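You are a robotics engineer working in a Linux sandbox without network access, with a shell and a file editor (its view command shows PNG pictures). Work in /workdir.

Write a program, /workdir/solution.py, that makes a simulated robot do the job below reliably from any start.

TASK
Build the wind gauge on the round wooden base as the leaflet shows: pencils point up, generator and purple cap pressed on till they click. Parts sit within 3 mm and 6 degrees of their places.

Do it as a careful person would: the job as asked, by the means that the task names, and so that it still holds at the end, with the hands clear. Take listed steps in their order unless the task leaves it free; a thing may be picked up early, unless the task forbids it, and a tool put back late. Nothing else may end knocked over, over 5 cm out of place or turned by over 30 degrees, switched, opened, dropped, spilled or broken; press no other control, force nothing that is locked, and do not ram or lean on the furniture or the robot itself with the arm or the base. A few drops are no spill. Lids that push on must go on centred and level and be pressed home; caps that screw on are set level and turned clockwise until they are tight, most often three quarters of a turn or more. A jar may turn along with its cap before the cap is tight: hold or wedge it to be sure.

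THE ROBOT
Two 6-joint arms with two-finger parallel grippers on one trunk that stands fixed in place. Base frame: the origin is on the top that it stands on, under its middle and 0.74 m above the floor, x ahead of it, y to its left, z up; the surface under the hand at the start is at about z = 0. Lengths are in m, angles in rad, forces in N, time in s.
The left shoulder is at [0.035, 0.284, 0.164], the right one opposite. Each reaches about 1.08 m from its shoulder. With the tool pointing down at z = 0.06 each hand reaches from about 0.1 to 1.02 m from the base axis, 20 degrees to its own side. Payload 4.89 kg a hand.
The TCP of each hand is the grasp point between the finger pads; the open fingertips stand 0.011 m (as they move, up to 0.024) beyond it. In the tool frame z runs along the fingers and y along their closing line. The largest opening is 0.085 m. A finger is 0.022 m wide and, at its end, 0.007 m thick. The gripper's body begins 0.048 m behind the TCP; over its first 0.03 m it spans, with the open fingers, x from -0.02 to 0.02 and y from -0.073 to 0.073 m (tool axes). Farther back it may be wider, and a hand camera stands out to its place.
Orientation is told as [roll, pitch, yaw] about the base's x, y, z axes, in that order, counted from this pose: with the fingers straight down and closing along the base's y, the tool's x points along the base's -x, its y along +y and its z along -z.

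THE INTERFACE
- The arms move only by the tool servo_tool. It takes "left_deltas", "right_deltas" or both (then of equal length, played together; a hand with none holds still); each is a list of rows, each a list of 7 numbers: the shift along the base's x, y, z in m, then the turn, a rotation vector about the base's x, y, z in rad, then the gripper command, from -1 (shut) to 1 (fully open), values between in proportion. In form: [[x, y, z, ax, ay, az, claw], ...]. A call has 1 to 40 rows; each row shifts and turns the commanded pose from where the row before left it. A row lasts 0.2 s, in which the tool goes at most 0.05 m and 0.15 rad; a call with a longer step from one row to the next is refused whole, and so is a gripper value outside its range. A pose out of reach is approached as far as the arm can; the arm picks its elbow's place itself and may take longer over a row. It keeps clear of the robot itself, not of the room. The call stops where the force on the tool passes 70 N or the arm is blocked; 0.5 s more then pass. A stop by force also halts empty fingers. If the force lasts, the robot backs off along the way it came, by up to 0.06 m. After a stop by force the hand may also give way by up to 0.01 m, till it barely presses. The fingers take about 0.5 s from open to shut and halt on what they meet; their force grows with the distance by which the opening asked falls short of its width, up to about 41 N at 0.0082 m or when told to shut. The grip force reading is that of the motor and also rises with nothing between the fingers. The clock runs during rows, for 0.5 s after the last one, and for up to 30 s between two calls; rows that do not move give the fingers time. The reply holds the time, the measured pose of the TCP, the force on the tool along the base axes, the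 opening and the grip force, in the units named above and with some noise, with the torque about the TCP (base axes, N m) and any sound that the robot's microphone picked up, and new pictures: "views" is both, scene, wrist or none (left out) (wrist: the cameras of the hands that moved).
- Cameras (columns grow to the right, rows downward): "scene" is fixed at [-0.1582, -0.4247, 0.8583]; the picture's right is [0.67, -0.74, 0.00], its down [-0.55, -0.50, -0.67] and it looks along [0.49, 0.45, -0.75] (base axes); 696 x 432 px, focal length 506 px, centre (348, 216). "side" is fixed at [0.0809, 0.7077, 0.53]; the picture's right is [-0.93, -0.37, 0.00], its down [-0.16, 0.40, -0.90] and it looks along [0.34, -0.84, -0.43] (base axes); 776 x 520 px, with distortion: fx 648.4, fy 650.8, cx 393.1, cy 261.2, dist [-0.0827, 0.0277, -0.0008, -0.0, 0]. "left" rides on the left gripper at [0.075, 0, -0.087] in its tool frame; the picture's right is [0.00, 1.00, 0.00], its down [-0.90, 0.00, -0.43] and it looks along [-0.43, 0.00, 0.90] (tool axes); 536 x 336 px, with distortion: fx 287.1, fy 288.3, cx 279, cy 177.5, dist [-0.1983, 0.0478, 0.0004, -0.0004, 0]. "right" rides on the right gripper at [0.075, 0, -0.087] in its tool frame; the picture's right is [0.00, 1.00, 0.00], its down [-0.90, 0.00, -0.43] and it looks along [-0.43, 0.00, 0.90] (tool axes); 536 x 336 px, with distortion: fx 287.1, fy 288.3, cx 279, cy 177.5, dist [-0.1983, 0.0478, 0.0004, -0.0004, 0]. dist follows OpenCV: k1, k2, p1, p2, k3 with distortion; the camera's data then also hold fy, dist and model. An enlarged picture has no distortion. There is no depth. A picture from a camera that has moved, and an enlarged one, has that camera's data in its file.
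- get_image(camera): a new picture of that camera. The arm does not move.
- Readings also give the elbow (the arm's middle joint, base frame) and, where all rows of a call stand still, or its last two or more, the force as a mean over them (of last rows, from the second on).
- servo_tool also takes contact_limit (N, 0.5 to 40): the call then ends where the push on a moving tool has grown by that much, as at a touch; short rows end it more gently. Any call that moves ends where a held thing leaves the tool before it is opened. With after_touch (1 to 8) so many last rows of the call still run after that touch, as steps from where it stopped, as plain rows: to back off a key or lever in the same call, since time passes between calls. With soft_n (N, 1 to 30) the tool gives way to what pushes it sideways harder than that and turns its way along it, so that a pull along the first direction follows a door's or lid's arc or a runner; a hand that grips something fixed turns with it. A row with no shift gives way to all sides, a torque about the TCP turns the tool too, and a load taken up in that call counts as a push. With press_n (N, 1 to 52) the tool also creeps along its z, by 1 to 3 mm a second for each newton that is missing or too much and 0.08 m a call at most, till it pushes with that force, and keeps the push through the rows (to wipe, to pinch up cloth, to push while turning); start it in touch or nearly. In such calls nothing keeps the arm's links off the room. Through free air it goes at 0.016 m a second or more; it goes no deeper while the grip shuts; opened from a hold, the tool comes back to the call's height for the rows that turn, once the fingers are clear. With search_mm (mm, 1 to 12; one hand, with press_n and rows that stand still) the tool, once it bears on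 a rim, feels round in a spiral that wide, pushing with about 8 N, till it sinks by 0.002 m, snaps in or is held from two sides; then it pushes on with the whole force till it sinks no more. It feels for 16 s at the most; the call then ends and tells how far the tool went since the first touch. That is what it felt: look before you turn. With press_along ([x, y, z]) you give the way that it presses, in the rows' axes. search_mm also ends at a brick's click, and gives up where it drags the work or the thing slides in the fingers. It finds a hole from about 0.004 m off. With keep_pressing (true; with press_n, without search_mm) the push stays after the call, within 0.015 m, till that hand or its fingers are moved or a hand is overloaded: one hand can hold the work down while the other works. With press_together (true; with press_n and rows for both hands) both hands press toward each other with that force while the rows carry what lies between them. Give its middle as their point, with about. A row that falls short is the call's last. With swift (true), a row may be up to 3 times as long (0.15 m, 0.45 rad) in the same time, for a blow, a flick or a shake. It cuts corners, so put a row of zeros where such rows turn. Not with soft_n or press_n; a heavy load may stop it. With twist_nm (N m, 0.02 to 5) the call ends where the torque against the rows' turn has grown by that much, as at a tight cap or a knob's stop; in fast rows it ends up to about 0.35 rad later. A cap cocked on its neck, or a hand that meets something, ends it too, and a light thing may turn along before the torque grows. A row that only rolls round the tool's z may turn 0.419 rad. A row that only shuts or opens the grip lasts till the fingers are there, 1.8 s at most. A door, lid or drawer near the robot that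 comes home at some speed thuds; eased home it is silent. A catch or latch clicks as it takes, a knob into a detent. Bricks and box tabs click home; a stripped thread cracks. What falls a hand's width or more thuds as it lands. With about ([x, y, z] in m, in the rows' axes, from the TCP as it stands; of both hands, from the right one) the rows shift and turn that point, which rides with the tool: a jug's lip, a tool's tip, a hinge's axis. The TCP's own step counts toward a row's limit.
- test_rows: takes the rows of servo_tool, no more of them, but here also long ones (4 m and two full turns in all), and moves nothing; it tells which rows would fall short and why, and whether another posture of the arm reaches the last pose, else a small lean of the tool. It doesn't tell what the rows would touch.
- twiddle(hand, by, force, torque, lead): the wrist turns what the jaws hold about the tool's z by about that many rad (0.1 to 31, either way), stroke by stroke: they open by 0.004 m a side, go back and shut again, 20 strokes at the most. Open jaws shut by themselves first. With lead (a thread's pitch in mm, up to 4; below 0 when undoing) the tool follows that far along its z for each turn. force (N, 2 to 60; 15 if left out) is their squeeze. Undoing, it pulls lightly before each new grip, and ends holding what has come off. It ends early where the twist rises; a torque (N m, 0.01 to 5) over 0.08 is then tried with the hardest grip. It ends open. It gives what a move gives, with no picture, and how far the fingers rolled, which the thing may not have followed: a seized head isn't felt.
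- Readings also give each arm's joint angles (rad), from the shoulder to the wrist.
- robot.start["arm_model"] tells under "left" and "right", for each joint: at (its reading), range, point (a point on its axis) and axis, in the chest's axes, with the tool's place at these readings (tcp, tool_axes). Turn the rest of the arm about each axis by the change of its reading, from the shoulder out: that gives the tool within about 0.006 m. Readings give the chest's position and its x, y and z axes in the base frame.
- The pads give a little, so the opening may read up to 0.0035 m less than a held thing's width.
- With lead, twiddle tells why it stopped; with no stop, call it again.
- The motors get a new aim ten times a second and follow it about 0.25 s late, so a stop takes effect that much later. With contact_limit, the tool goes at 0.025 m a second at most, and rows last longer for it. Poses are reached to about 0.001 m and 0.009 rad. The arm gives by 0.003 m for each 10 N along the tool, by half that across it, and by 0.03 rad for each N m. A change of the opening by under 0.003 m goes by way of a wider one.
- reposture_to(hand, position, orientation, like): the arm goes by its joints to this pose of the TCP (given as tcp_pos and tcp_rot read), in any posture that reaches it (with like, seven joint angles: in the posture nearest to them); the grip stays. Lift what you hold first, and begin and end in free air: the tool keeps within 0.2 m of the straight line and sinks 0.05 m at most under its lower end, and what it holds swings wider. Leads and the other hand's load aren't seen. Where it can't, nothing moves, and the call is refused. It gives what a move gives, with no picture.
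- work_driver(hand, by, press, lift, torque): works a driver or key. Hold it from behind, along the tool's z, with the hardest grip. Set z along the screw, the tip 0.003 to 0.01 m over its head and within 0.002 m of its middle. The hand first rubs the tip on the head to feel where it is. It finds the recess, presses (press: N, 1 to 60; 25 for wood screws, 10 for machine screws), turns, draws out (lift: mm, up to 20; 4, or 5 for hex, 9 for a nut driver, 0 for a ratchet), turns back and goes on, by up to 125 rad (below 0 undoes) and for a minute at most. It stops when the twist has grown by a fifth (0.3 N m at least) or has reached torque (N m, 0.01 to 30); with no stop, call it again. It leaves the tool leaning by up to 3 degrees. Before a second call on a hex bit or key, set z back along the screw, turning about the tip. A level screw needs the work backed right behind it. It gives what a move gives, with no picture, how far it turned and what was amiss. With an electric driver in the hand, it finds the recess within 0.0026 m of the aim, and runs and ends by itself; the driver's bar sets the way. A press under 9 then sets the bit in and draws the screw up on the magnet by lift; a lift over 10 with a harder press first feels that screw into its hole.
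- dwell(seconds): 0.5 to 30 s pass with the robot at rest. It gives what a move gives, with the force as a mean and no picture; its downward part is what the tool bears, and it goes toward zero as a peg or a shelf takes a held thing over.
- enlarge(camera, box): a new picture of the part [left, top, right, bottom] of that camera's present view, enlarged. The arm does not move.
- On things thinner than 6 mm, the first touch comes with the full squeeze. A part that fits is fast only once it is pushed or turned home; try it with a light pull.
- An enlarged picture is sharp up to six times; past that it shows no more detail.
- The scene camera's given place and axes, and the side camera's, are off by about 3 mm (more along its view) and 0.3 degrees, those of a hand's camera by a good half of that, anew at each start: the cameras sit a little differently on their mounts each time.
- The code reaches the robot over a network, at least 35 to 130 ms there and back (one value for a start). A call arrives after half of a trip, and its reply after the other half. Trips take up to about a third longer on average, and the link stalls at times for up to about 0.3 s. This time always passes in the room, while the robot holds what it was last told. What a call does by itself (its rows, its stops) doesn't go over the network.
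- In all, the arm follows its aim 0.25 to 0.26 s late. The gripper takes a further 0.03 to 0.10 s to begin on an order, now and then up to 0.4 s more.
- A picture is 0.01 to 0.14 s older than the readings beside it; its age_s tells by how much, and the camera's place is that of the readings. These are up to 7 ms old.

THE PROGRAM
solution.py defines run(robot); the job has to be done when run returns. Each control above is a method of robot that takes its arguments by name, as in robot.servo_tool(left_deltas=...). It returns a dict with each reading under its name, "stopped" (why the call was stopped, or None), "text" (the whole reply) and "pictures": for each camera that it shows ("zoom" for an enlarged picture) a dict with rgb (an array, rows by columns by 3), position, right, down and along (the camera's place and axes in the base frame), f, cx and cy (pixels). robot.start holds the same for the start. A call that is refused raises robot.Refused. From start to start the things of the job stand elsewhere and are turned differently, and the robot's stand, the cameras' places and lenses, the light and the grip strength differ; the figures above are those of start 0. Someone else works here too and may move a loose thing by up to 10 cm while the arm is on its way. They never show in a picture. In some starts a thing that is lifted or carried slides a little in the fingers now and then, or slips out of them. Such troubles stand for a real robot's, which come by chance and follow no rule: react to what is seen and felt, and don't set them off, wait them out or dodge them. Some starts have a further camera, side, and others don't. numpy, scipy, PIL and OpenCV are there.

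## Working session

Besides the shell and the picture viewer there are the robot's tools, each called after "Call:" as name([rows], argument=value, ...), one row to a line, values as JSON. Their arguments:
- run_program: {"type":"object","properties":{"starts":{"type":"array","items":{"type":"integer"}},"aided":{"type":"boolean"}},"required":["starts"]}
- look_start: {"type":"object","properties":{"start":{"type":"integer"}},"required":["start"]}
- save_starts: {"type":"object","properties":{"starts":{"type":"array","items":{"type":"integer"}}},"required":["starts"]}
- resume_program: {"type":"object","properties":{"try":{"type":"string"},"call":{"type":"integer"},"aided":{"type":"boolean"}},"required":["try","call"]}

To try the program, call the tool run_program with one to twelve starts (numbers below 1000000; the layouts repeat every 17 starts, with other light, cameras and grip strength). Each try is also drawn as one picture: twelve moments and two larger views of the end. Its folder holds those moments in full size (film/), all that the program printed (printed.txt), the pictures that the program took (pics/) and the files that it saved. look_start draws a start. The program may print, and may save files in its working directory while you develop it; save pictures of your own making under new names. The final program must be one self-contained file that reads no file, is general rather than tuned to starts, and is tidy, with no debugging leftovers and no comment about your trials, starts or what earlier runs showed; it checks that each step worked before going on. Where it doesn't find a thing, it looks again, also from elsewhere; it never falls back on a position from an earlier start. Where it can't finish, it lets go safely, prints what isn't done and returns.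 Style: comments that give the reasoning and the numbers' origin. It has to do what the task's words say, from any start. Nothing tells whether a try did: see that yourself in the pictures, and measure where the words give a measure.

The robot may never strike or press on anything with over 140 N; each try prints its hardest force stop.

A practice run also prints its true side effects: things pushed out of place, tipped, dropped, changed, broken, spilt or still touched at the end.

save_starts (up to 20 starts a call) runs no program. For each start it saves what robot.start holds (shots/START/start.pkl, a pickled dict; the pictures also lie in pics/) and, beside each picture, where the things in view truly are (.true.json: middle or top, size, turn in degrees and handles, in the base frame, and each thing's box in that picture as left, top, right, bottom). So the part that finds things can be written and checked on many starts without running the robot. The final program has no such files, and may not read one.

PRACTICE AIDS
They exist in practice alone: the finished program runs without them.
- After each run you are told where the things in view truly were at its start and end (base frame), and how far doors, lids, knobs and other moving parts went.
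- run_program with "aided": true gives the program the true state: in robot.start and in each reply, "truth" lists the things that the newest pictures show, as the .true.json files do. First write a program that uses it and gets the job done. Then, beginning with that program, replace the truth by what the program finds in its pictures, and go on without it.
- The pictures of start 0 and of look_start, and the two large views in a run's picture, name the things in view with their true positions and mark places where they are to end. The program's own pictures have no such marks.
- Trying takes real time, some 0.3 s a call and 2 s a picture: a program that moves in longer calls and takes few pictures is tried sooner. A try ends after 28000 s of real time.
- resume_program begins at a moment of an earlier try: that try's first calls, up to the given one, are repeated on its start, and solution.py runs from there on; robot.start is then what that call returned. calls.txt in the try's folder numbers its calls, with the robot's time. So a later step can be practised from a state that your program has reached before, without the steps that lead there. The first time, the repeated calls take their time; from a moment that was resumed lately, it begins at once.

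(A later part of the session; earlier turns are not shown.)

```bash
cd /workdir && cat src/10_head.py src/20_shapes.py src/30_parts.py
```

```text
"""Build the wind gauge of the leaflet with two arms and their hand cameras.

Every part is modelled as a solid. The program finds the parts by matching the solids' edges
to enlarged pictures, plans each grip and path against a model of the room, measures how a
part sits in the fingers, lowers it into place under force control and then checks by eye
that it is where the leaflet wants it. A step that fails is tried again from a new look.

Lengths are in metres, except in the outlines of solids, which are in millimetres.
A pose is a 4 x 4 matrix.
"""
import itertools
from contextlib import suppress
from copy import copy
from dataclasses import dataclass, replace
from functools import cached_property, lru_cache

import cv2
import numpy as np
from scipy.sparse.csgraph import dijkstra
from scipy.spatial import ConvexHull
from scipy.spatial.transform import Rotation

MM = 0.001
DEG = np.pi / 180
X, Y, Z = np.eye(3)
HANDS = ("left", "right")


class Setback(Exception):
    """A step did not work out, but may be tried again."""


# --------------------------------------------------------------------------------------------
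# Poses

def frame(rotation=np.eye(3), origin=(0, 0, 0)):
    pose = np.eye(4)
    pose[:3, :3], pose[:3, 3] = rotation, origin
    return pose


def shift(x=0.0, y=0.0, z=0.0):
    return frame(origin=(x, y, z))


def turn(axis, angle=1.0):
    return frame(Rotation.from_rotvec(np.multiply(axis, angle)).as_matrix())


def inverse(pose):
    return frame(pose[:3, :3].T, -pose[:3, :3].T @ pose[:3, 3])


def carry(pose, points):
    return np.asarray(points) @ pose[:3, :3].T + pose[:3, 3]


def length(vectors):
    return np.sqrt(np.einsum("...i,...i", vectors, vectors))


def unit(vectors):
    vectors = np.asarray(vectors, float)
    return vectors / np.maximum(length(vectors), 1e-12)[..., None]


def angle_between(a, b):
    return np.arccos(np.clip(unit(a) @ unit(b), -1, 1))


def heading(vector):
    return np.arctan2(vector[1], vector[0])


def slanted(tilt, bearing):
    """The direction that leans from the vertical by a tilt, towards a bearing; both in degrees."""
    return turn(Z, bearing * DEG)[:3, :3] @ turn(Y, tilt * DEG)[:3, 2]


def swing(a, b):
    """The shortest turn that takes direction a to direction b."""
    axis = np.cross(a, b)
    if length(axis) < 1e-9:
        axis = np.cross(a, X if abs(unit(a)[0]) < 0.9 else Y)
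    return turn(unit(axis), angle_between(a, b))


def difference(start, end):
    """The shift and the rotation vector, both in the base's axes, from one pose to another."""
    twist = Rotation.from_matrix(end[:3, :3] @ start[:3, :3].T).as_rotvec()
    return np.r_[end[:3, 3] - start[:3, 3], twist]


def moved(pose, step):
    """The pose after a shift, or after a step as difference() gives it."""
    rotation = turn(step[3:])[:3, :3] @ pose[:3, :3] if len(step) == 6 else pose[:3, :3]
    return frame(rotation, pose[:3, 3] + step[:3])


def box_distance(offsets, half):
    """Signed distance to boxes of the given half sizes, from offsets to their middles."""
    beyond = np.abs(offsets) - half
    return length(np.maximum(beyond, 0)) + np.minimum(beyond.max(-1), 0)


def box_crossing(offsets, ways, half):
    """After how many of its ways a ray enters and leaves a box, from an offset to its middle."""
    ways = np.where(ways == 0, 1e-12, ways)
    middle, spread = -offsets / ways, half / np.abs(ways)
    return np.maximum((middle - spread).max(-1), 0), (middle + spread).min(-1)


# --------------------------------------------------------------------------------------------
# Solids

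def arc(radius, first, last, centre=(0, 0), step=6):
    """Points on a circle between two angles, in degrees."""
    angles = np.linspace(first, last, int(abs(last - first) / step) + 2) * DEG
    return list(np.add(centre, radius * np.c_[np.cos(angles), np.sin(angles)]))


def circle(radius, centre=(0, 0)):
    return arc(radius, 0, 360, centre, step=12)[:-1]


def rectangle(x0, x1, y0, y1):
    return [(x0, y0), (x1, y0), (x1, y1), (x0, y1)]


def repeated(points, times):
    """A piece of outline, repeated round the origin."""
    turns = [turn(Z, 2 * np.pi * i / times)[:2, :2] for i in range(times)]
    return [rotation @ point for rotation in turns for point in points]


class Solid:
    """Outlines swept along z over a span (a prism) or, without a span, round z (as on a lathe).

    An outline runs anticlockwise round the material, so clockwise round a hole.
    """
    CELL = 0.1 * MM     # of the map of depths
    SPACING = 1.0 * MM  # of the points on edges and faces
    SHARP = 20 * DEG    # a lesser bend in an outline is part of a curve

    def __init__(self, outlines, span=None, place=np.eye(4)):
        self.outlines = [np.array(outline, float) * MM for outline in outlines]
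        self.span = None if span is None else np.array(span) * MM
        self.place, self.unplace = place, inverse(place)
        self.map_depths()
        self.sheets, creases = [], []
        for outline in self.outlines:
            creases += self.sweep_outline(outline)
        self.creases = self.placed(*map(np.concatenate, zip(*creases)))

    def placed(self, points, *directions):
        return [carry(self.place, points)] + [d @ self.place[:3, :3].T for d in directions]

    def map_depths(self):
        corners = np.concatenate(self.outlines)
        self.low = corners.min(0) - MM
        mask = np.zeros(np.ceil((corners.max(0) + MM - self.low) / self.CELL).astype(int)[::-1],
                        np.uint8)
        cv2.fillPoly(mask, [np.int32((outline - self.low) / self.CELL * 16)
                            for outline in self.outlines], 1, shift=4)
        if self.span is None:  # the axis is no surface
            axis = max(0, round(-self.low[0] / self.CELL))
            mask[:, :axis] = mask[:, axis + 1:axis + 2]
        self.depths = cv2.distanceTransform(mask, cv2.DIST_L2, 5) * self.CELL

    def depth(self, points):
        """How far the points lie inside the solid; zero outside."""
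        local = carry(self.unplace, points)
        if self.span is None:
            a, b = np.hypot(local[..., 0], local[..., 1]), local[..., 2]
        else:
            a, b = local[..., 0], local[..., 1]
        rows, columns = self.depths.shape
        depth = self.depths[np.clip((b - self.low[1]) / self.CELL + 0.5, 0, rows - 1).astype(int),
                            np.clip((a - self.low[0]) / self.CELL + 0.5, 0, columns - 1).astype(int)]
        if self.span is not None:
            ends = np.minimum(local[..., 2] - self.span[0], self.span[1] - local[..., 2])
            depth = np.clip(ends, 0, depth)
        return depth

    def sweep(self, points, normals, count):
        """Points, normals and the sweep's direction, each as an array [point, station, 3]."""
        a, b, na, nb = (v[:, None] + np.zeros(count) for v in (*points.T, *normals.T))
        if self.span is None:
            angles = (np.arange(count) + 0.5) * 2 * np.pi / count
            cos, sin = np.cos(angles) + 0 * a, np.sin(angles) + 0 * a
            swept = (a * cos, a * sin, b), (na * cos, na * sin, nb), (-sin, cos, 0 * a)
        else:
            heights = self.span[0] + (np.arange(count) + 0.5) / count * np.ptp(self.span)
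            swept = (a, b, heights + 0 * a), (na, nb, 0 * a), (0 * a, 0 * a, 1 + 0 * a)
        return [np.stack(v, -1) for v in swept]

    def sweep_outline(self, outline):
        """Keep the outline's surface; return its creases as points, normals and tangents."""
        sides = np.roll(outline, -1, 0) - outline
        outward = unit(sides[:, ::-1] * (1, -1))
        before = np.roll(outward, 1, 0)
        sharp = np.sum(outward * before, 1) < np.cos(self.SHARP)
        counts = np.ceil(length(sides) / self.SPACING - 0.01).astype(int)
        side = np.repeat(np.arange(len(sides)), counts)
        share = np.concatenate([(np.arange(n) + 0.5) / n for n in counts])
        points, normals = outline[side] + share[:, None] * sides[side], outward[side]
        if self.span is None:  # the axis is no surface
            normals[points[:, 0] < 1e-6] = 0
        following = np.roll(side, -1)
        smooth = (following == side) | ~sharp[following]

        def stations(radius):
            way = 2 * np.pi * radius if self.span is None else np.ptp(self.span)
            return int(np.ceil(way / self.SPACING))

        count = max(stations(outline[:, 0].max()), 48 if self.span is None else 1)
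        self.sheets.append((*self.placed(*self.sweep(points, normals, count)[:2]), smooth))
        creases = []
        for corner, normal in zip(outline[sharp], unit(outward + before)[sharp]):
            if stations(corner[0]) > 0:
                creases.append([v[0] for v in self.sweep(corner[None], normal[None],
                                                         stations(corner[0]))])
        for height, facing in zip(() if self.span is None else self.span, (-1, 1)):
            ones = np.ones(len(points))
            creases.append([np.c_[points, height * ones], unit(np.c_[normals, facing * ones]),
                            np.c_[-normals[:, 1], normals[:, 0], 0 * ones]])
        return creases

    def contours(self, eye):
        """Where the curved faces turn away from the eye: points, normals and tangents."""
        found = []
        for points, normals, smooth in self.sheets:
            facing = np.einsum("ijk,ijk->ij", normals, eye - points)
            for axis, allowed in ((0, smooth[:, None]), (1, self.span is None)):
                i, j = np.nonzero((facing * np.roll(facing, -1, axis) < 0) & allowed)
                k, m = (i + 1 - axis) % facing.shape[0], (j + axis) % facing.shape[1]
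                share = (facing[i, j] / (facing[i, j] - facing[k, m]))[:, None]
                found.append([v[i, j] + share * (v[k, m] - v[i, j]) for v in (points, normals)])
        points, normals = map(np.concatenate, zip(*found))
        return points, unit(normals), unit(np.cross(normals, eye - points))

    def surface(self):
        """Points and normals all over the solid."""
        found = [(p.reshape(-1, 3), n.reshape(-1, 3)) for p, n, _ in self.sheets]
        found.append(self.creases[:2])
        if self.span is not None:
            step = round(self.SPACING / self.CELL)
            flat = np.argwhere(self.depths[::step, ::step])[:, ::-1] * self.SPACING + self.low
            for height, facing in zip(self.span, (-1, 1)):
                found.append(self.placed(np.c_[flat, np.full(len(flat), height)],
                                         np.tile(facing * Z, (len(flat), 1))))
        return map(np.concatenate, zip(*found))


class Shape:
    """A union of solids."""

    def __init__(self, *solids):
        self.solids = solids
        points, normals = map(np.concatenate, zip(*(solid.surface() for solid in solids)))
        outside = ~self.holds(points + 0.3 * MM * normals)
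        points, normals = points[outside], normals[outside]
        self.low, self.high = points.min(0), points.max(0)
        self.middle, self.half = (self.low + self.high) / 2, (self.high - self.low) / 2
        _, spread = np.unique(np.round(points / (1.5 * MM)), axis=0, return_index=True)
        self.points, self.normals = points[spread], normals[spread]
        self.hull = self.points[ConvexHull(self.points).vertices] - self.middle
        creases = [np.concatenate(v) for v in zip(*(solid.creases for solid in solids))]
        # Where two solids join, a crease of one lies within a face of the other and doesn't show.
        side = np.cross(creases[1], creases[2])
        buried = sum(self.holds(creases[0] + 0.25 * MM * (creases[1] + 2 * sign * side), 0)
                     .astype(int) for sign in (-1, 0, 1))
        self.creases = [v[(buried == 0) | (buried == 2)] for v in creases]

    def holds(self, points, margin=0.15 * MM):
        return np.any([solid.depth(points) > margin for solid in self.solids], 0)

    def hides(self, points, eye):
        """Which of the points the shape hides from the eye, by steps along the lines of sight."""
        ways = unit(eye - points)
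        enter, leave = box_crossing(points - self.middle, ways, self.half)
        counts = np.maximum((leave - enter) / (0.7 * MM), 0).astype(int)
        ray = np.repeat(np.arange(len(points)), counts)
        steps = np.arange(len(ray)) - np.repeat(np.cumsum(counts) - counts, counts) + 0.5
        samples = points[ray] + (enter[ray] + 0.7 * MM * steps)[:, None] * ways[ray]
        return np.bincount(ray, self.holds(samples), len(points)) > 0

    def edges(self, eye):
        """The edges that show from the eye, as points, normals and tangents."""
        found = [self.creases] + [solid.contours(eye) for solid in self.solids]
        points, normals, tangents = map(np.concatenate, zip(*found))
        shown = length(np.cross(tangents, unit(eye - points))) > 0.35  # not seen end-on
        shown[shown] = ~self.hides((points + 0.1 * MM * normals)[shown], eye)
        return points[shown], normals[shown], tangents[shown]


def lathe(profile, place=np.eye(4)):
    return Solid([profile], None, place)


def prism(outline, z0, z1, place=np.eye(4), holes=()):
    return Solid([outline, *(hole[::-1] for hole in holes)], (z0, z1), place)


# --------------------------------------------------------------------------------------------
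# The kit. All sizes were measured in close-ups taken with the hand cameras. In its own frame a
# part stands as it does in the finished gauge, with z up from its underside.

POSTS = repeated([(0, 36)], 3)  # where the three pencils stand
ROUND = 24                      # a round part counts as having this many like sides


class Pinch:
    """Two opposite faces or lines of a part that the pads can close on.

    The patch that both pads touch is given by its middle and its half sizes across and along
    the way down. The cost says how much worse than the best such a hold is.
    """

    def __init__(self, closing, down, width, middle, across, along, cost=0.0):
        self.pose = frame(np.c_[np.cross(closing, down), closing, down], np.multiply(middle, MM))
        self.width, self.cost = width * MM, cost
        self.spots = MM * np.array([(x, 0, z) for x in np.linspace(-across, across, int(across) + 2)
                                    for z in np.linspace(-along, along, int(4 * along) + 2)])


def side_pinch(width, z0, z1, bearing=90, across=0, cost=0.0):
    """A pinch across a part's axis, between two heights; the bearing is in degrees."""
    return Pinch(turn(Z, bearing * DEG)[:3, 0], -Z, width, (0, 0, (z0 + z1) / 2), across, (z1 - z0) / 2, cost)


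class Kind:
    """A sort of thing: its colour, its shape, how often it repeats round z and how it is held."""

    def __init__(self, name, colours, solids, sides=1, pinches=(), reversible=False):
        self.name, self.solids = name, solids
        self.colour, *self.trimmings = colours.split()
        self.sides, self.pinches, self.reversible = sides, pinches, reversible

    @cached_property
    def shape(self):
        return Shape(*self.solids)

    @cached_property
    def symmetries(self):
        """The turns that leave the thing as it is."""
        turns = [turn(Z, 2 * np.pi * i / self.sides) for i in range(self.sides)]
        over = shift(*self.shape.middle) @ turn(Y, np.pi) @ shift(*-self.shape.middle)
        return np.array(turns + [each @ over for each in turns if self.reversible])

    def aligned(self, pose, like):
        """Among the poses that look like the given one, the nearest to another."""
        poses = pose @ self.symmetries
        pose = poses[np.argmax(np.einsum("nij,ij->n", poses[:, :3, :3], like[:3, :3]))]
        if self.sides == ROUND:
            pose = frame((swing(like[:3, 2], pose[:3, 2]) @ like)[:3, :3], pose[:3, 3])
        return pose


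def bevelled(half_width, bevel):
    """The section of a scoop's handle or tab: 14 high, with the lower corners cut."""
    side = [(half_width - bevel, -7), (half_width, bevel - 7), (half_width, 7)]
    return side + [(-x, y) for x, y in side[::-1]]


T_SLOT = [(10, -2.35), (5.4, -2.35), (5.4, -5.4), (0, -5.4), (0, 5.4), (5.4, 5.4), (5.4, 2.35), (10, 2.35)]
ALONG_X = frame(np.c_[Y, Z, X])

BASE = Kind("base", "wood blue", [
    lathe([(0, 0), (62, 0), (62, 11.4), (61.4, 12), (0, 12)]),
    *(lathe([(4.1, 12), (9, 12), (9, 32), (5.3, 32), (4.1, 30.8)], shift(*post * MM)) for post in POSTS)], 3)
SOCKETS = Kind("sockets", "blue", BASE.solids[1:], 3)
# A pencil is 6.9 across its flats and 8 across its corners; it turns by itself to suit the pads.
PENCIL = Kind("pencil", "yellow wood", [
    lathe([(0, 0), (3.75, 0), (3.75, 72), (0.1, 88), (0, 88)])], ROUND, [side_pinch(7.4, 1, 71, across=2)])
SLEEVE = Kind("sleeve", "green", [
    lathe([(4.3, 1), (5.4, 0), (7.45, 0), (7.45, 40), (5.4, 40), (4.3, 39)])], ROUND,
    [side_pinch(15, 1, 39)], reversible=True)
DECK = Kind("deck", "blue", [
    prism(repeated(arc(10, 0, 180, POSTS[0], 12) + arc(20, 120, 180, step=12), 3), 0, 8,
          holes=[circle(4.5, post) for post in POSTS]),
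    lathe([(12.3, 8), (16.3, 8), (16.3, 20), (13.3, 20), (12.3, 19)])], 3,
    [side_pinch(32.6, 9, 19.5, bearing) for bearing in (0, 15, 30, 45)]
    + [Pinch(X, -Z, 20, (0, 28, 4), 8, 3.5, cost=1.5)])
GENERATOR = Kind("generator", "metal", [
    lathe([(0, 0), (11.7, 0), (11.7, 4), (11.9, 4), (11.9, 25.4), (11.3, 26), (5, 26), (5, 27.5), (2, 27.5),
           (2, 61.5), (1, 62.5), (0, 62.5)])], ROUND,
    [side_pinch(24, 1, 25), side_pinch(4, 36, 61, cost=2)])
HUB = Kind("hub", "orange", [
    prism(repeated([(18, -8.9), (18, 8.9)], 4), 0, 3, holes=[circle(2.25)]),
    prism(repeated([(18, -8.9), *np.add(T_SLOT, (8, 0)), (18, 8.9)], 4), 3, 17, holes=[circle(2.25)])], 4,
    [side_pinch(36, 3, 16.5, across=8), side_pinch(38, 3, 16.5, 45, across=6)])
# A scoop's x points out from the hub, from the back of its tab, and its y out of the bowl's mouth.
SCOOP = Kind("scoop", "white", [
    prism(bevelled(5, 1.2), 0, 4.8, ALONG_X), prism(bevelled(2, 1.2), 4.8, 37.5, ALONG_X),
    lathe(arc(17, -90, 0) + [(17, 0.5), (16, 0.5)] + arc(16, 0, -90),
          shift(53.5 * MM, 2 * MM) @ turn(X, -90 * DEG))], 1,
    [Pinch(Y, -Z, 4, (23, 0, 0.5), 11, 5.5), Pinch(Z, -Y, 14, (2.4, 0, 0), 2.2, 3.8),
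     Pinch(Z, -Y, 14, (21, 0, 0), 12, 1, cost=0.5)]
    # The pads hold the bowl by its rim alone; from lower down it squirts out.
    + [Pinch(turn(Y, angle * DEG)[:3, 2], -Y, 34, (53.5, 1.5, 0), 2, 1, cost=0.8) for angle in (-44, -22, 0, 22, 44)])
DISC = Kind("disc", "black", [
    lathe([(2.25, 1.1), (3.4, 0), (16.9, 0), (16.9, 8), (3.4, 8), (2.25, 6.9)])], ROUND,
    [side_pinch(34, 0.5, 7.5), Pinch(Z, -X, 8, (10, 0, 0), 8, 5, cost=1)], reversible=True)
CAP = Kind("cap", "purple", [
    lathe([(2.1, 1), (3.2, 0), (8, 0), *arc(2.5, 0, 90, (5.5, 12.5), 12), (0, 15), (0, 10), (2.1, 10)])], ROUND,
    [side_pinch(16, 3, 12.5)])
KIT = {"yellow": (PENCIL, 3), "green": (SLEEVE, 3), "blue": (DECK, 1), "metal": (GENERATOR, 1),
       "orange": (HUB, 1), "red": (SCOOP, 1), "white": (SCOOP, 3), "black": (DISC, 1), "purple": (CAP, 1)}

# The wooden fixtures on the mat, which the fingers have to keep clear of.
HOLDER = Kind("holder", "wood", [lathe([(5.2, 0), (10, 0), (10, 20), (5.2, 20)])], ROUND)
PEG = Kind("peg", "wood", [lathe([(0, 0), (3.3, 0), (3.3, 14.5), (0, 14.5)])], ROUND)
STAND = Kind("stand", "wood", [
    prism(rectangle(0, 42, -10, 10), 0, 14),
    prism([(0, -10), (16, -10), *np.add(T_SLOT, (6, 0)), (16, 10), (0, 10)], 14, 27)])
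STOPS = Kind("stops", "wood", [prism(rectangle(-12, 12, -70, -63), 0, 7, turn(Z, angle * DEG))
                               for angle in (0, 120, 240)], 3)


class Thing:
    """A part or a fixture, and where it is believed to be."""

    def __init__(self, kind, pose, colour=None, loose=False):
        self.kind, self.shape, self.pose = kind, kind.shape, pose
        self.colour, self.loose = colour or kind.colour, loose
        self.evidence = 0.0  # on which it was recognised

    @property
    def colours(self):
        return self.colour, *self.kind.trimmings

    @property
    def middle(self):
        return carry(self.pose, self.shape.middle)

    @property
    def radius(self):
        return length(self.shape.half)

    def box(self):
        return self.pose @ shift(*self.shape.middle), self.shape.half

    def corners(self, margin=0.0):
        signs = np.array(list(itertools.product((-1, 1), repeat=3)))
        return carry(self.pose, self.shape.middle + signs * (self.shape.half + margin))

    def points(self):
        return carry(self.pose, self.shape.points)

    def normals(self):
        return self.shape.normals @ self.pose[:3, :3].T
```

```bash
cd /workdir && cat src/40_arms.py src/45_vision.py
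```

```text
# --------------------------------------------------------------------------------------------
# The robot's geometry

TOOL_DOWN = np.diag([-1.0, 1, -1])  # the tool's axes at roll = pitch = yaw = 0
FULL_OPENING = 0.085


def tip_reach(opening):
    """How far the fingertips stand beyond the TCP.

    The fingers swing on links 57.5 mm long; that gives the 11 to 24 mm of the robot's notes.
    """
    return np.sqrt(0.0575 ** 2 - (opening / 2 - 0.0057) ** 2) - 0.033


def gripper_boxes(opening):
    """The hand as boxes (middles, half sizes) in the tool frame, for y >= 0; the pad comes first.

    The sizes are from the robot's notes and from pictures that one hand took of the other.
    """
    y, z = opening / 2 / MM, tip_reach(opening) / MM
    limits = MM * np.array([
        (-11, 11, y, y + 7, z - 38, z),                    # pad
        (-8, 8, y + 6, y + 14, z - 38, z - 6),             # its backing
        (-15, 15, y, y + 20, z - 48, z - 33),              # knuckle
        (-20, 20, y + 1, y + 34, z - 58, z - 41),          # links
        (-20, 20, y + 1, max(55, y + 34), -50, z - 58),
        (-20, 20, -1, max(68, y + 31), -100, -48),         # palm and cranks
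        (-38, 38, -1, 38, -150, -100),                     # body
        (-55, -30, -1, 17, -119, -80),                     # connector
        (63, 101, -1, 16, -115, -80),                      # camera
        (38, 70, -1, 5, -126, -100)])                      # its stalk
    return (limits[:, ::2] + limits[:, 1::2]) / 2, (limits[:, 1::2] - limits[:, ::2]) / 2


def gripper_distance(points, opening):
    """The distance of points in the tool frame to the hand."""
    middles, halves = gripper_boxes(opening)
    folded = np.array(points)
    folded[..., 1] = np.abs(folded[..., 1])
    return box_distance(folded[..., None, :] - middles, halves).min(-1)


@lru_cache(None)
def gripper_points(opening):
    """Points along the edges of the hand's boxes, in the tool frame."""
    grid = np.array(list(itertools.product(np.linspace(-1, 1, 9), repeat=3)))
    wires = grid[np.sum(np.abs(grid) == 1, 1) >= 2]
    points = np.concatenate([middle + half * wires for middle, half in zip(*gripper_boxes(opening))])
    return np.r_[points, points * (1, -1, 1)]


class Arm:
    """Kinematics of one arm, and a chain of balls that wraps it.

    The lengths are those of robot.start["arm_model"]. The left arm is the mirror image of the
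    right one, so all is worked out for a right arm and mirrored. The joint that never moves
    is left out.
    """
    UPPER, FORE, SIDE, WRIST, TOOL = 0.425, 0.392, 0.134, 0.1, 0.242
    # Within the joints' ranges; the fifth keeps 22 degrees from where the wrist's axes line up.
    LIMITS = np.array([(-2.8, 2.8), (-1.5, 1.8), (0.3, 2.8), (-1.0, 4.6), (0.38, 2.76), (-3.0, 3.0)])
    HAND_BALLS = np.array([(0, 0, -0.242, 0.044), (0, 0, -0.27, 0.042), (0, 0, -0.205, 0.042),
                           (0, 0, -0.165, 0.042), (0, 0, -0.122, 0.044), (-0.04, 0, -0.1, 0.028),
                           (0.083, 0, -0.098, 0.025), (0, 0.04, -0.07, 0.035),
                           (0, -0.04, -0.07, 0.035), (0, 0.025, -0.03, 0.03),
                           (0, -0.025, -0.03, 0.03), (0, 0.018, 0.006, 0.022),
                           (0, -0.018, 0.006, 0.022)])
    SHOULDER_BALLS = 3
    COLUMN = slice(0, 4)          # the balls of the base, which stay put
    INNER = slice(0, 14)          # base, shoulder and upper arm
    FOREARM = slice(18, 25)
    OUTER = slice(26, None)       # wrist and hand
    HAND = slice(-9, None)
    LINKS = slice(0, -9)
    # The links count as bulkier than they look: test_rows keeps them further apart, and by touch
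    # the forearm is 0.07 m in radius.
    BULK = MM * np.repeat([16, 20, 20, 30, 25, 32, 20, 7, 2], [4, 3, 7, 4, 7, 1, 1, 10, 7])

    def __init__(self, start, hand):
        self.base = np.add(start["arm_model"][hand]["point"][0], start["chest position"])
        self.mirror = np.array([1, -1 if hand == "left" else 1, 1])

    def joints(self, poses):
        """The joint angles for tool poses, elbow up; NaN where there are none within limits."""
        poses = np.reshape(poses, (-1, 4, 4))
        axes = poses[:, :3, :3] * self.mirror * self.mirror[:, None]
        wrist = (poses[:, :3, 3] - self.base) * self.mirror - self.TOOL * axes[:, :, 2]
        with np.errstate(invalid="ignore"):
            radius = np.hypot(wrist[:, 0], wrist[:, 1])
            pan = np.arctan2(wrist[:, 1], wrist[:, 0]) - np.arcsin(self.SIDE / radius)
            rest = Rotation.from_rotvec(np.nan_to_num(-pan)[:, None] * Z).as_matrix() @ axes @ TOOL_DOWN
            pitch = np.arctan2(rest[:, 0, 2], rest[:, 2, 2])
            ahead = np.sqrt(radius ** 2 - self.SIDE ** 2) - self.WRIST * np.cos(pitch)
            up = wrist[:, 2] + self.WRIST * np.sin(pitch)
            elbow = np.arccos((ahead ** 2 + up ** 2 - self.UPPER ** 2 - self.FORE ** 2)
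                              / (2 * self.UPPER * self.FORE))
            lift = np.arctan2(ahead, up) - np.arctan2(self.FORE * np.sin(elbow),
                                                      self.UPPER + self.FORE * np.cos(elbow))
            joints = np.c_[pan, lift, elbow, lift + elbow - pitch,
                           np.arccos(np.clip(-rest[:, 1, 2], -1, 1)),
                           -np.arctan2(rest[:, 1, 0], rest[:, 1, 1])]
        joints[~np.all((joints > self.LIMITS[:, 0]) & (joints < self.LIMITS[:, 1]), 1)] = np.nan
        return joints

    def skeleton(self, joints):
        """Tool poses; and elbow, first wrist joint, the link after it and the arm plane's normal."""
        pan, lift, elbow, bend, tilt, roll = np.reshape(joints, (-1, 6)).T
        pitch = lift + elbow - bend
        ahead = np.c_[np.cos(pan), np.sin(pan), 0 * pan]
        side = np.cross(Z, ahead) * self.mirror

        def link(angle):
            return (np.sin(angle)[:, None] * ahead + np.cos(angle)[:, None] * Z) * self.mirror

        middle = self.base + self.UPPER * link(lift)
        wrist = middle + self.FORE * link(lift + elbow)
        onward = link(pitch + np.pi / 2)
        axes = (Rotation.from_rotvec(pan[:, None] * Z)
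                * Rotation.from_euler("YXZ", np.c_[pitch, np.pi / 2 - tilt, -roll])).as_matrix()
        poses = np.tile(np.eye(4), (len(pan), 1, 1))
        poses[:, :3, :3] = axes @ TOOL_DOWN * self.mirror * self.mirror[:, None]
        poses[:, :3, 3] = wrist + self.SIDE * side + self.WRIST * onward + self.TOOL * poses[:, :3, 2]
        return poses, middle, wrist, onward, side

    def tool(self, joints):
        return self.skeleton(joints)[0]

    def balls(self, joints):
        """Centres [posture, ball, 3] and radii of the balls round the arm."""
        poses, elbow, wrist, onward, side = self.skeleton(joints)
        base = self.base + 0 * side
        chain = [(base - 0.13 * Z, 0.078)] + [(base + z * Z, 0.068) for z in (-0.07, -0.02, 0.025)]
        chain += [(base + s * side, 0.066) for s in (0.06, 0.11, 0.155)]
        chain += [(base + 0.138 * side + s * (elbow - base), 0.06 if s < 0.2 else 0.054)
                  for s in np.arange(1, 8) / 8]
        chain += [(elbow + s * side, 0.066) for s in (0.155, 0.1, 0.05, 0.007)]
        chain += [(elbow + 0.007 * side + s * (wrist - elbow), 0.047) for s in np.arange(1, 8) / 8]
        chain += [(wrist + s * side, 0.045) for s in (-0.015, 0.03, 0.08, 0.134)]
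        chain += [(wrist + self.SIDE * side + s * onward, 0.044) for s in (-0.022, 0.05)]
        hand = np.einsum("nij,kj->nki", poses[:, :3, :3], self.HAND_BALLS[:, :3]) + poses[:, None, :3, 3]
        centres, radii = zip(*chain)
        return np.concatenate([np.stack(centres, 1), hand], 1), np.r_[radii, self.HAND_BALLS[:, 3]]

    def bulk(self, joints):
        """The same balls, as large as they count where things are to be kept apart."""
        centres, radii = self.balls(joints)
        return centres, radii + self.BULK

    def own_clearance(self, centres, radii):
        """How far wrist and hand keep from the rest of their own arm, and from over its base."""
        pairs = (self.OUTER, self.INNER), (self.HAND, self.FOREARM)
        # Within SIDE of the first axis, the arm would have to flip over.
        out = length((centres[:, -len(self.HAND_BALLS)] - self.base)[:, :2]) - self.SIDE - 0.03
        return np.min([out] + [ball_gap((centres[:, a], radii[a]), (centres[:, b], radii[b])) for a, b in pairs], 0)


def pooled(centres, radii):
    """The balls of several postures as those of one."""
    return centres.reshape(1, -1, 3), np.tile(radii, len(centres))


def ball_gap(one, other):
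    """The least gap between two sets of balls, for each posture."""
    apart = length(one[0][:, :, None] - other[0][:, None])
    return (apart - one[1][:, None] - other[1]).min((1, 2))


# --------------------------------------------------------------------------------------------
# Measuring in pictures

def camera_frame(picture):
    axes = Rotation.from_matrix(np.c_[picture["right"], picture["down"], picture["along"]])
    return frame(axes.as_matrix(), picture["position"])


def sample(image, pixels):
    """The image's values at an array [rows, columns, 2] of pixel positions."""
    return cv2.remap(image, np.float32(pixels), None, cv2.INTER_LINEAR, borderMode=cv2.BORDER_REPLICATE)


def relative_slopes(rgb):
    """The colours' gradients along x and y, relative to the brightness there."""
    scale = 8 * (cv2.GaussianBlur(rgb.max(2), (0, 0), 6) + 40)[..., None]
    return [cv2.Sobel(rgb, -1, dx, 1 - dx) / scale for dx in (1, 0)]


def clearness(rise):
    """How sure an edge with that relative gradient is, from 0 to 1."""
    excess = np.maximum(rise - 0.004, 0)  # 0.004 is the grain's share
    return excess / (excess + 0.015)


# Hue (degrees), saturation and brightness, least and most: what the parts show under warm and
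# cold, dim and glaring light, with some room to spare. The black disc's sheen is mid-grey.
TINTS = {"red": ((-15, 0.5, 0.1), (10, 1, 1)), "orange": ((11, 0.56, 0.1), (33, 1, 1)),
         "yellow": ((28, 0.42, 0.1), (55, 1, 1)), "green": ((105, 0.3, 0.1), (165, 1, 1)),
         "blue": ((205, 0.36, 0.1), (235, 1, 1)), "purple": ((258, 0.24, 0.1), (320, 1, 1)),
         "white": ((-20, 0, 0.28), (340, 0.3, 1)), "metal": ((-20, 0, 0.12), (340, 0.3, 1)),
         "black": ((-20, 0, 0), (340, 0.35, 0.6)), "wood": ((22, 0.2, 0.15), (55, 0.6, 1))}
GREYS = ("white", "metal", "black")


def shades(colour):
    """The colours that one can be mistaken for."""
    return next(family for family in (GREYS, ("wood", "yellow", "orange"), (colour,)) if colour in family)


def grown(mask, pixels):
    size = 2 * int(np.ceil(pixels)) + 1
    return cv2.dilate(np.uint8(mask), cv2.getStructuringElement(cv2.MORPH_ELLIPSE, (size, size))) > 0


def distinct(spots, along, cell):
    """One of each bunch of edge points that a picture can't tell apart, by place and direction."""
    directions = np.round(np.arctan2(along[:, 1], along[:, 0]) * 3 / np.pi) % 3
    return np.sort(np.unique(np.c_[np.round(spots / cell), directions] @ (1 << 22, 4, 1), return_index=True)[1])


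def in_sight(points, eye, arms, blockers):
    """Which of the points neither an arm (tool pose, opening, balls) nor a blocker hides from the eye."""
    shown = np.ones(len(points), bool)
    for tool, opening, centres, radii in arms:
        along = np.clip(unit(points - eye) @ (centres - eye).T, 0, length(points - eye)[:, None])
        shown &= np.all(length(centres - eye) ** 2 - along ** 2 > radii ** 2, 1)
        middles, halves = gripper_boxes(opening)
        count = 6 if length(eye - tool[:3, 3]) < 0.125 else 10  # a camera doesn't see itself
        middles = np.r_[middles[:count], middles[:count] * (1, -1, 1)]
        halves = np.tile(halves[:count], (2, 1)) + 0.8 * MM
        local = carry(inverse(tool), points)[:, None]
        enter, leave = box_crossing(local - middles, carry(inverse(tool), eye) - local, halves)
        shown &= ~np.any(enter < np.minimum(leave, 1), 1)
    for thing in blockers:
        if shown.any():
            back = inverse(thing.pose)
            shown[shown] = ~thing.shape.hides(carry(back, points[shown]), carry(back, eye))
    return shown


class View:
    """An enlarged picture (which has no distortion), with its camera and where the arms were."""
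    interest = np.ones((1, 1), np.float32)  # how much the edges count at each pixel

    def __init__(self, picture, hand, mount, mount_error, arms):
        self.rgb = np.float32(picture["rgb"])
        self.hand, self.arms = hand, arms
        # The picture's axes have more digits than the tool's. But its place is off by an amount
        # that doesn't turn with the hand, so the place is taken from the TCP's.
        self.told = camera_frame(picture)
        self.told[:3, 3] = arms[HANDS.index(hand)][0][:3, 3] - self.told[:3, :3] @ inverse(mount)[:3, 3]
        self.camera = self.told @ mount_error
        # The given centre counts from the picture's corner, array indices from a pixel's middle.
        self.focal, self.centre = picture["f"], np.array([picture["cx"], picture["cy"]]) - 0.5

    @property
    def eye(self):
        return self.camera[:3, 3]

    @cached_property
    def slopes(self):
        return [slope * self.interest[..., None] for slope in relative_slopes(cv2.GaussianBlur(self.rgb, (0, 0), 1.0))]

    def without_lines(self, scale):
        """The picture without the mat's grid, whose lines are 0.6 mm wide; scale is in pixels a metre."""
        return cv2.morphologyEx(self.rgb, cv2.MORPH_OPEN, np.ones((2 * int(0.6 * MM * scale) + 3,) * 2))

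    @cached_property
    def hsv(self):
        hsv = cv2.cvtColor(cv2.GaussianBlur(self.rgb, (0, 0), 0.8) / 256, cv2.COLOR_RGB2HSV)
        hsv[..., 0] = (hsv[..., 0] + 20) % 360 - 20
        return hsv

    def tinted(self, colours):
        return np.any([cv2.inRange(self.hsv, *TINTS[colour]) for colour in colours], 0)

    def within(self, mask):
        """The same picture, in which only the edges within a mask count."""
        view = copy(self)
        vars(view).pop("slopes", None)
        view.interest = self.interest * mask
        return view

    def only(self, colours):
        return self.within(grown(self.tinted(colours), 1 + self.focal / 250))

    def silhouette(self, things, margin):
        """The pixels that things cover, with a margin round them."""
        rows, columns = self.rgb.shape[:2]
        covered = np.zeros((rows, columns), bool)
        for thing in things:
            pixels, depths = self.project(thing.points())
            if depths.min() > 0.02:
                mask = np.zeros((rows + 2, columns + 2), bool)
                mask[tuple(np.clip(pixels + 1.5, 0, (columns + 1, rows + 1)).astype(int).T[::-1])] = True
                covered |= grown(mask[1:-1, 1:-1], 1 + (margin + MM) * self.focal / depths.mean())
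        return covered

    def project(self, points):
        local = carry(inverse(self.camera), points)
        return self.centre + self.focal * local[..., :2] / local[..., 2:], local[..., 2]

    def rays(self, pixels):
        flat = (np.asarray(pixels) - self.centre) / self.focal
        return unit(np.concatenate([flat, np.ones_like(flat[..., :1])], -1) @ self.camera[:3, :3].T)

    def on_level(self, pixels, height):
        """The points at that height which the pixels show."""
        rays = self.rays(pixels)
        return self.eye + rays * ((height - self.eye[2]) / rays[..., 2:])

    def shows(self, points, blockers=()):
        """Which of the points are in the picture, and hidden neither by an arm nor by a blocker."""
        pixels, depths = self.project(points)
        shown = (depths > 0) & np.all((pixels > 3) & (pixels < np.subtract(self.rgb.shape[1::-1], 4)), 1)
        shown[shown] = in_sight(points[shown], self.eye, self.arms, blockers)
        return shown

    def edges_of(self, shape, pose, blockers=()):
        """The points and tangents, in the shape's frame, of the edges that this picture shows."""
        points, normals, tangents = shape.edges(carry(inverse(pose), self.eye))
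        shown = self.shows(carry(pose, points + 0.1 * MM * normals), blockers)
        points, tangents = points[shown], tangents[shown]
        pixels, ahead = (self.project(carry(pose, each))[0] for each in (points, points + MM * tangents))
        kept = distinct(pixels, ahead - pixels, 3)
        return points[kept], tangents[kept]

    def match(self, points, tangents, reach):
        """Seek each model edge within reach in the picture, across its direction.

        Returns how far off it is found (in metres at its distance), how clear it is there
        (0 to 1), and the direction in space in which that offset counts.
        """
        pixels, depths = self.project(points)
        along = unit(self.project(points + 0.1 * MM * tangents)[0] - pixels)
        across = along[:, ::-1] * (1, -1)
        span = max(reach * self.focal / np.median(depths), 2.0)
        steps = np.linspace(-span, span, 2 * int(np.ceil(span)) + 3)
        dx, dy = (sample(slope, pixels[:, None] + steps[:, None] * across[:, None]) for slope in self.slopes)
        rise, skew = (length(dx * way[:, :1, None] + dy * way[:, 1:, None]) for way in (across, along))
        before, here, after = rise[:, :-2], rise[:, 1:-1], rise[:, 2:]
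        offsets = steps[1:-1] + (steps[1] - steps[0]) * np.clip(
            (before - after) / np.minimum(2 * (before - 2 * here + after), -1e-9), -0.5, 0.5)
        clear = clearness(here - 1.5 * skew[:, 1:-1]) * ((here > before) & (here >= after))
        best = np.arange(len(points)), np.argmax(clear * np.exp(-2 * (offsets / span) ** 2), 1)
        flat = (pixels - self.centre) / self.focal
        ways = np.c_[across, -np.sum(across * flat, 1)] @ self.camera[:3, :3].T
        return offsets[best] * depths / self.focal, clear[best], ways


class Cutout:
    """The surroundings of a spot in a picture, turned to face the spot and scaled to cells."""
    BINS = 12  # of an edge's direction

    def __init__(self, view, spot, radius, cell):
        self.spot, self.cell, self.count = spot, cell, int(radius / cell) + 2
        self.distance = length(spot - view.eye)
        self.axes = (swing(view.camera[:3, 2], spot - view.eye) @ view.camera)[:3, :3]
        self.eye = view.eye
        cells = np.moveaxis(np.mgrid[-self.count:self.count + 1, -self.count:self.count + 1][::-1], 0, -1)
        grid = spot + cell * cells @ self.axes[:, :2].T
        scale = view.focal / self.distance
        plain = view.without_lines(scale) if cell > 0.7 * MM else view.rgb
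        smooth = cv2.GaussianBlur(plain, (0, 0), max(0.7, 0.55 * cell * scale))
        pixels = view.project(grid)[0]
        self.rgb = sample(smooth, pixels)
        coarse = view.shows(grid[::3, ::3].reshape(-1, 3)).reshape(grid[::3, ::3].shape[:2])
        self.shown = np.kron(coarse, np.ones((3, 3), bool))[:len(grid), :len(grid)]
        self.maps = self.edge_maps(cells + self.count, self.shown * sample(view.interest, pixels))

    def edge_maps(self, pixels, interest):
        """For each direction, how clearly an edge that runs across it passes near each cell."""
        dx, dy = relative_slopes(self.rgb)
        xx, xy, yy = (np.sum(a * b, 2) for a, b in ((dx, dx), (dx, dy), (dy, dy)))
        rise, angle = np.sqrt(np.hypot(xx - yy, 2 * xy)), np.arctan2(2 * xy, xx - yy) / 2
        across = np.stack([np.cos(angle), np.sin(angle)], -1)
        crest = (rise >= sample(rise, pixels + across)) & (rise > sample(rise, pixels - across))
        clear = clearness(rise) * crest * interest
        apart = np.abs((angle / np.pi * self.BINS - np.arange(self.BINS)[:, None, None] + self.BINS / 2)
                       % self.BINS - self.BINS / 2)
        lines = np.float32(clear * np.clip(2 - apart, 0, 1))
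        return np.array([np.minimum(2.7 * cv2.GaussianBlur(each, (0, 0), 1.1), 1) for each in lines])

    def template(self, points, tangents):
        """The rows of cells (map, down, right), counted from the middle, that edges fall on."""
        local, along = (points - self.eye) @ self.axes, tangents @ self.axes
        flat = local[..., :2] / local[..., 2:]
        along = along[..., :2] - flat * along[..., 2:]
        bins = np.round(np.arctan2(along[..., 0], -along[..., 1]) / np.pi * self.BINS) % self.BINS
        return np.concatenate([bins[..., None], np.round(flat[..., ::-1] * self.distance / self.cell)], -1).astype(int)

    def scores(self, cells, reach):
        """The mean of the maps over each template's cells, for all shifts within reach."""
        steps = int(reach / self.cell)
        windows = np.lib.stride_tricks.sliding_window_view(self.maps, (2 * steps + 1,) * 2, (1, 2))
        down, right = np.moveaxis(np.clip(cells[..., 1:] + self.count - steps, 0, 2 * (self.count - steps)), -1, 0)
        return windows[cells[..., 0], down, right].mean(-3)

    def best_shift(self, scores):
        """The shift in space that belongs to the highest of the scores."""
        cells = np.array(np.unravel_index(np.argmax(scores), scores.shape)) - len(scores) // 2
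        return self.axes[:, :2] @ cells[::-1] * self.cell


# Turns to try, in units of their spread: none, and some strewn evenly (by a sequence of
# irrational steps) over twice the spread.
TRIAL_TURNS = 4 * ((0.5 + np.arange(60)[:, None] * 1.22074408 ** -np.arange(1, 4)) % 1 - 0.5)


def nudge(shape, pose, views, reach, firmness, blockers=()):
    """The pose, shifted and turned to where the shape's edges as a whole match all the pictures best."""
    spot, radius, cell = carry(pose, shape.middle), length(shape.half), max(reach / 14, 0.35 * MM)
    shifts = np.moveaxis(np.mgrid[-14:15, -14:15, -14:15], 0, -1).reshape(29, -1, 3) * reach / 14
    weights, axes = np.linalg.eigh(firmness[3:, 3:])
    spreads = np.minimum(weights ** -0.5, 0.5 * reach / radius)
    trials = TRIAL_TURNS[:int(2 * np.prod(1 + spreads * radius / cell))]
    twists = trials * spreads @ axes.T
    rotations = Rotation.from_rotvec(twists).as_matrix().transpose(0, 2, 1)
    # A change has to be worth a few edge points, and more where the pose is firmly known.
    total = np.float32(-np.sum((shifts @ firmness[:3, :3] / 2 + 4 * shifts / reach ** 2) * shifts, -1)
                       - np.sum(trials ** 2, 1)[:, None, None] / 2)
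    for view in views:
        points, tangents = view.edges_of(shape, pose, blockers)
        if len(points) > 10:
            cut, some = Cutout(view, spot, radius + 2 * reach, cell), slice(None, None, len(points) // 200 + 1)
            templates = cut.template((carry(pose, points[some]) - spot) @ rotations + spot,
                                     tangents[some] @ pose[:3, :3].T @ rotations)
            places = np.float32(shifts @ cut.axes[:, :2] / cell + int(reach / cell))
            total += [len(points) * sample(cut.scores(cells, reach), places) for cells in templates]
    twist, *place = np.unravel_index(np.argmax(total), total.shape)
    return shift(*spot + shifts[tuple(place)]) @ turn(twists[twist]) @ shift(*-spot) @ pose


def stiffness(shifts, turns, axes=np.eye(3)):
    """How firmly a pose is known, from the spreads of its shifts and turns along the given axes."""
    both = np.kron(np.eye(2), axes)
    return both @ np.diag(1 / np.r_[np.ones(3) * shifts, np.ones(3) * turns] ** 2) @ both.T


EDGE_SPREAD = 0.4 * MM  # taken as one edge point's error; neighbours err together, hence so large


def edge_equations(view, pose, points, tangents, reach):
    """Weighted linear equations for the step that brings the edges onto the picture's."""
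    points = carry(pose, points)
    offsets, clear, ways = view.match(points, tangents @ pose[:3, :3].T, reach)
    weights = np.sqrt(clear / (1 + (3 * offsets / reach) ** 2)) / EDGE_SPREAD
    return points, ways * weights[:, None], offsets * weights


def settle(shape, pose, views, width, firmness, blockers):
    """Draw the shape's edges onto the pictures' edges, from within a width of them."""
    prior = pose
    for stage, width in enumerate(np.geomspace(width, 0.6 * MM, 10)):
        if stage % 4 == 0:
            seen = [(view, *view.edges_of(shape, pose, blockers)) for view in views]
        left, right = firmness.copy(), firmness @ difference(pose, prior)
        for view, points, tangents in seen:
            if len(points):
                points, ways, offsets = edge_equations(view, pose, points, tangents, width)
                rows = np.c_[ways, np.cross(points - pose[:3, 3], ways)]
                left, right = left + rows.T @ rows, right + rows.T @ offsets
        # The damping holds what the edges don't tell, such as a round part's turn about its axis.
        pose = moved(pose, np.linalg.solve(left + stiffness(0.002, 0.05), right))
    return pose


def fit(shape, pose, views, reach, firmness, blockers=()):
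    """The pose within reach of the given one at which the shape's edges lie on the pictures' edges."""
    near = min(reach, 5 * MM)
    found = settle(shape, nudge(shape, pose, views, near, firmness, blockers), views,
                   np.clip(near / 2, 1.2 * MM, 2 * MM), firmness, blockers)
    if reach > near:  # a wide search is coarse, so it has to do clearly better
        rival = fit(shape, nudge(shape, pose, views, reach, firmness, blockers), views, near, firmness, blockers)
        if 0.9 * evidence(shape, rival, views, blockers) > evidence(shape, found, views, blockers) + 5:
            return rival
    return found


def support(shape, pose, views, blockers=(), wary=False):
    """For each picture, how well each edge point that should show in it is borne out (0 to 1).

    A straight line of the room bears out many a wrong pose. To be wary of that, no edge counts
    for more than twice as much as those do that run across the best-supported direction.
    """
    found = []
    for view in views:
        points, tangents = view.edges_of(shape, pose, blockers)
        if len(points) == 0:
            found.append(np.zeros(0))
            continue
        points = carry(pose, points)
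        offsets, clear, ways = view.match(points, tangents @ pose[:3, :3].T, 0.8 * MM)
        slack = 0.25 * MM + 0.7 * view.project(points)[1] / view.focal
        borne = np.minimum(2 * clear, 1) * np.exp(-0.5 * (offsets / slack) ** 2)
        doubled = np.exp(2j * np.arctan2(*(ways @ view.camera[:3, :2]).T))  # opposite ways become alike
        across = np.abs(np.angle(doubled * np.conj(doubled @ borne))) > 2 * 20 * DEG
        found.append(np.minimum(borne, 2 * borne[across].mean()) if wary and across.sum() > 10 else borne)
    return found


def evidence(shape, pose, views, blockers=()):
    """The count of edge points that are borne out, less the share of all that chance would give."""
    return np.sum(np.concatenate(support(shape, pose, views, blockers)) - 0.35)


def calibrate(shape, pose, views, blockers=()):
    """Fit a shape's pose together with the errors of the cameras' mounts.

    A mount's error turns with its hand while the shape stays, so pictures from many sides
    tell them apart. Corrects the views; returns the pose and the errors.
    """
    errors = {hand: np.eye(4) for hand in HANDS}
    # The robot's notes put a hand camera's error at a few millimetres and tenths of a degree.
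    firmness = np.diag(np.r_[np.diag(stiffness(0.02, 0.5)), np.tile(np.diag(stiffness(0.003, 0.3 * DEG)), 2)])
    seen = []
    for view in views:  # each picture gets a pose of its own, to match its edges from
        view.camera = view.told
        own = fit(shape, pose, [view], 10 * MM, stiffness(0.006, 0.5 * DEG), blockers)
        local, tangents = view.edges_of(shape, own, blockers)
        points, ways, offsets = edge_equations(view, own, local, tangents, 0.6 * MM)
        ways = ways @ view.told[:3, :3]
        seen.append((view, local, ways, offsets + np.sum(ways * carry(inverse(view.told), points), 1)))
    for _ in range(4):
        left = firmness.copy()
        right = firmness @ np.concatenate([np.zeros(6)] + [difference(errors[h], np.eye(4)) for h in HANDS])
        for view, local, ways, levels in seen:
            points, outside = carry(inverse(view.camera) @ pose, local), ways @ view.camera[:3, :3].T
            rows, first = np.zeros((len(points), 18)), 6 + 6 * HANDS.index(view.hand)
            rows[:, :6] = np.c_[outside, np.cross(local @ pose[:3, :3].T, outside)]
            rows[:, first:first + 6] = -np.c_[ways, np.cross(points, ways)]
            left, right = left + rows.T @ rows, right + rows.T @ (levels - np.sum(ways * points, 1))
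        step = np.linalg.solve(left, right).reshape(3, 6)
        pose = moved(pose, step[0])
        errors = {hand: moved(errors[hand], change) for hand, change in zip(HANDS, step[1:])}
        for view in views:
            view.camera = view.told @ errors[view.hand]
    return pose, errors
```

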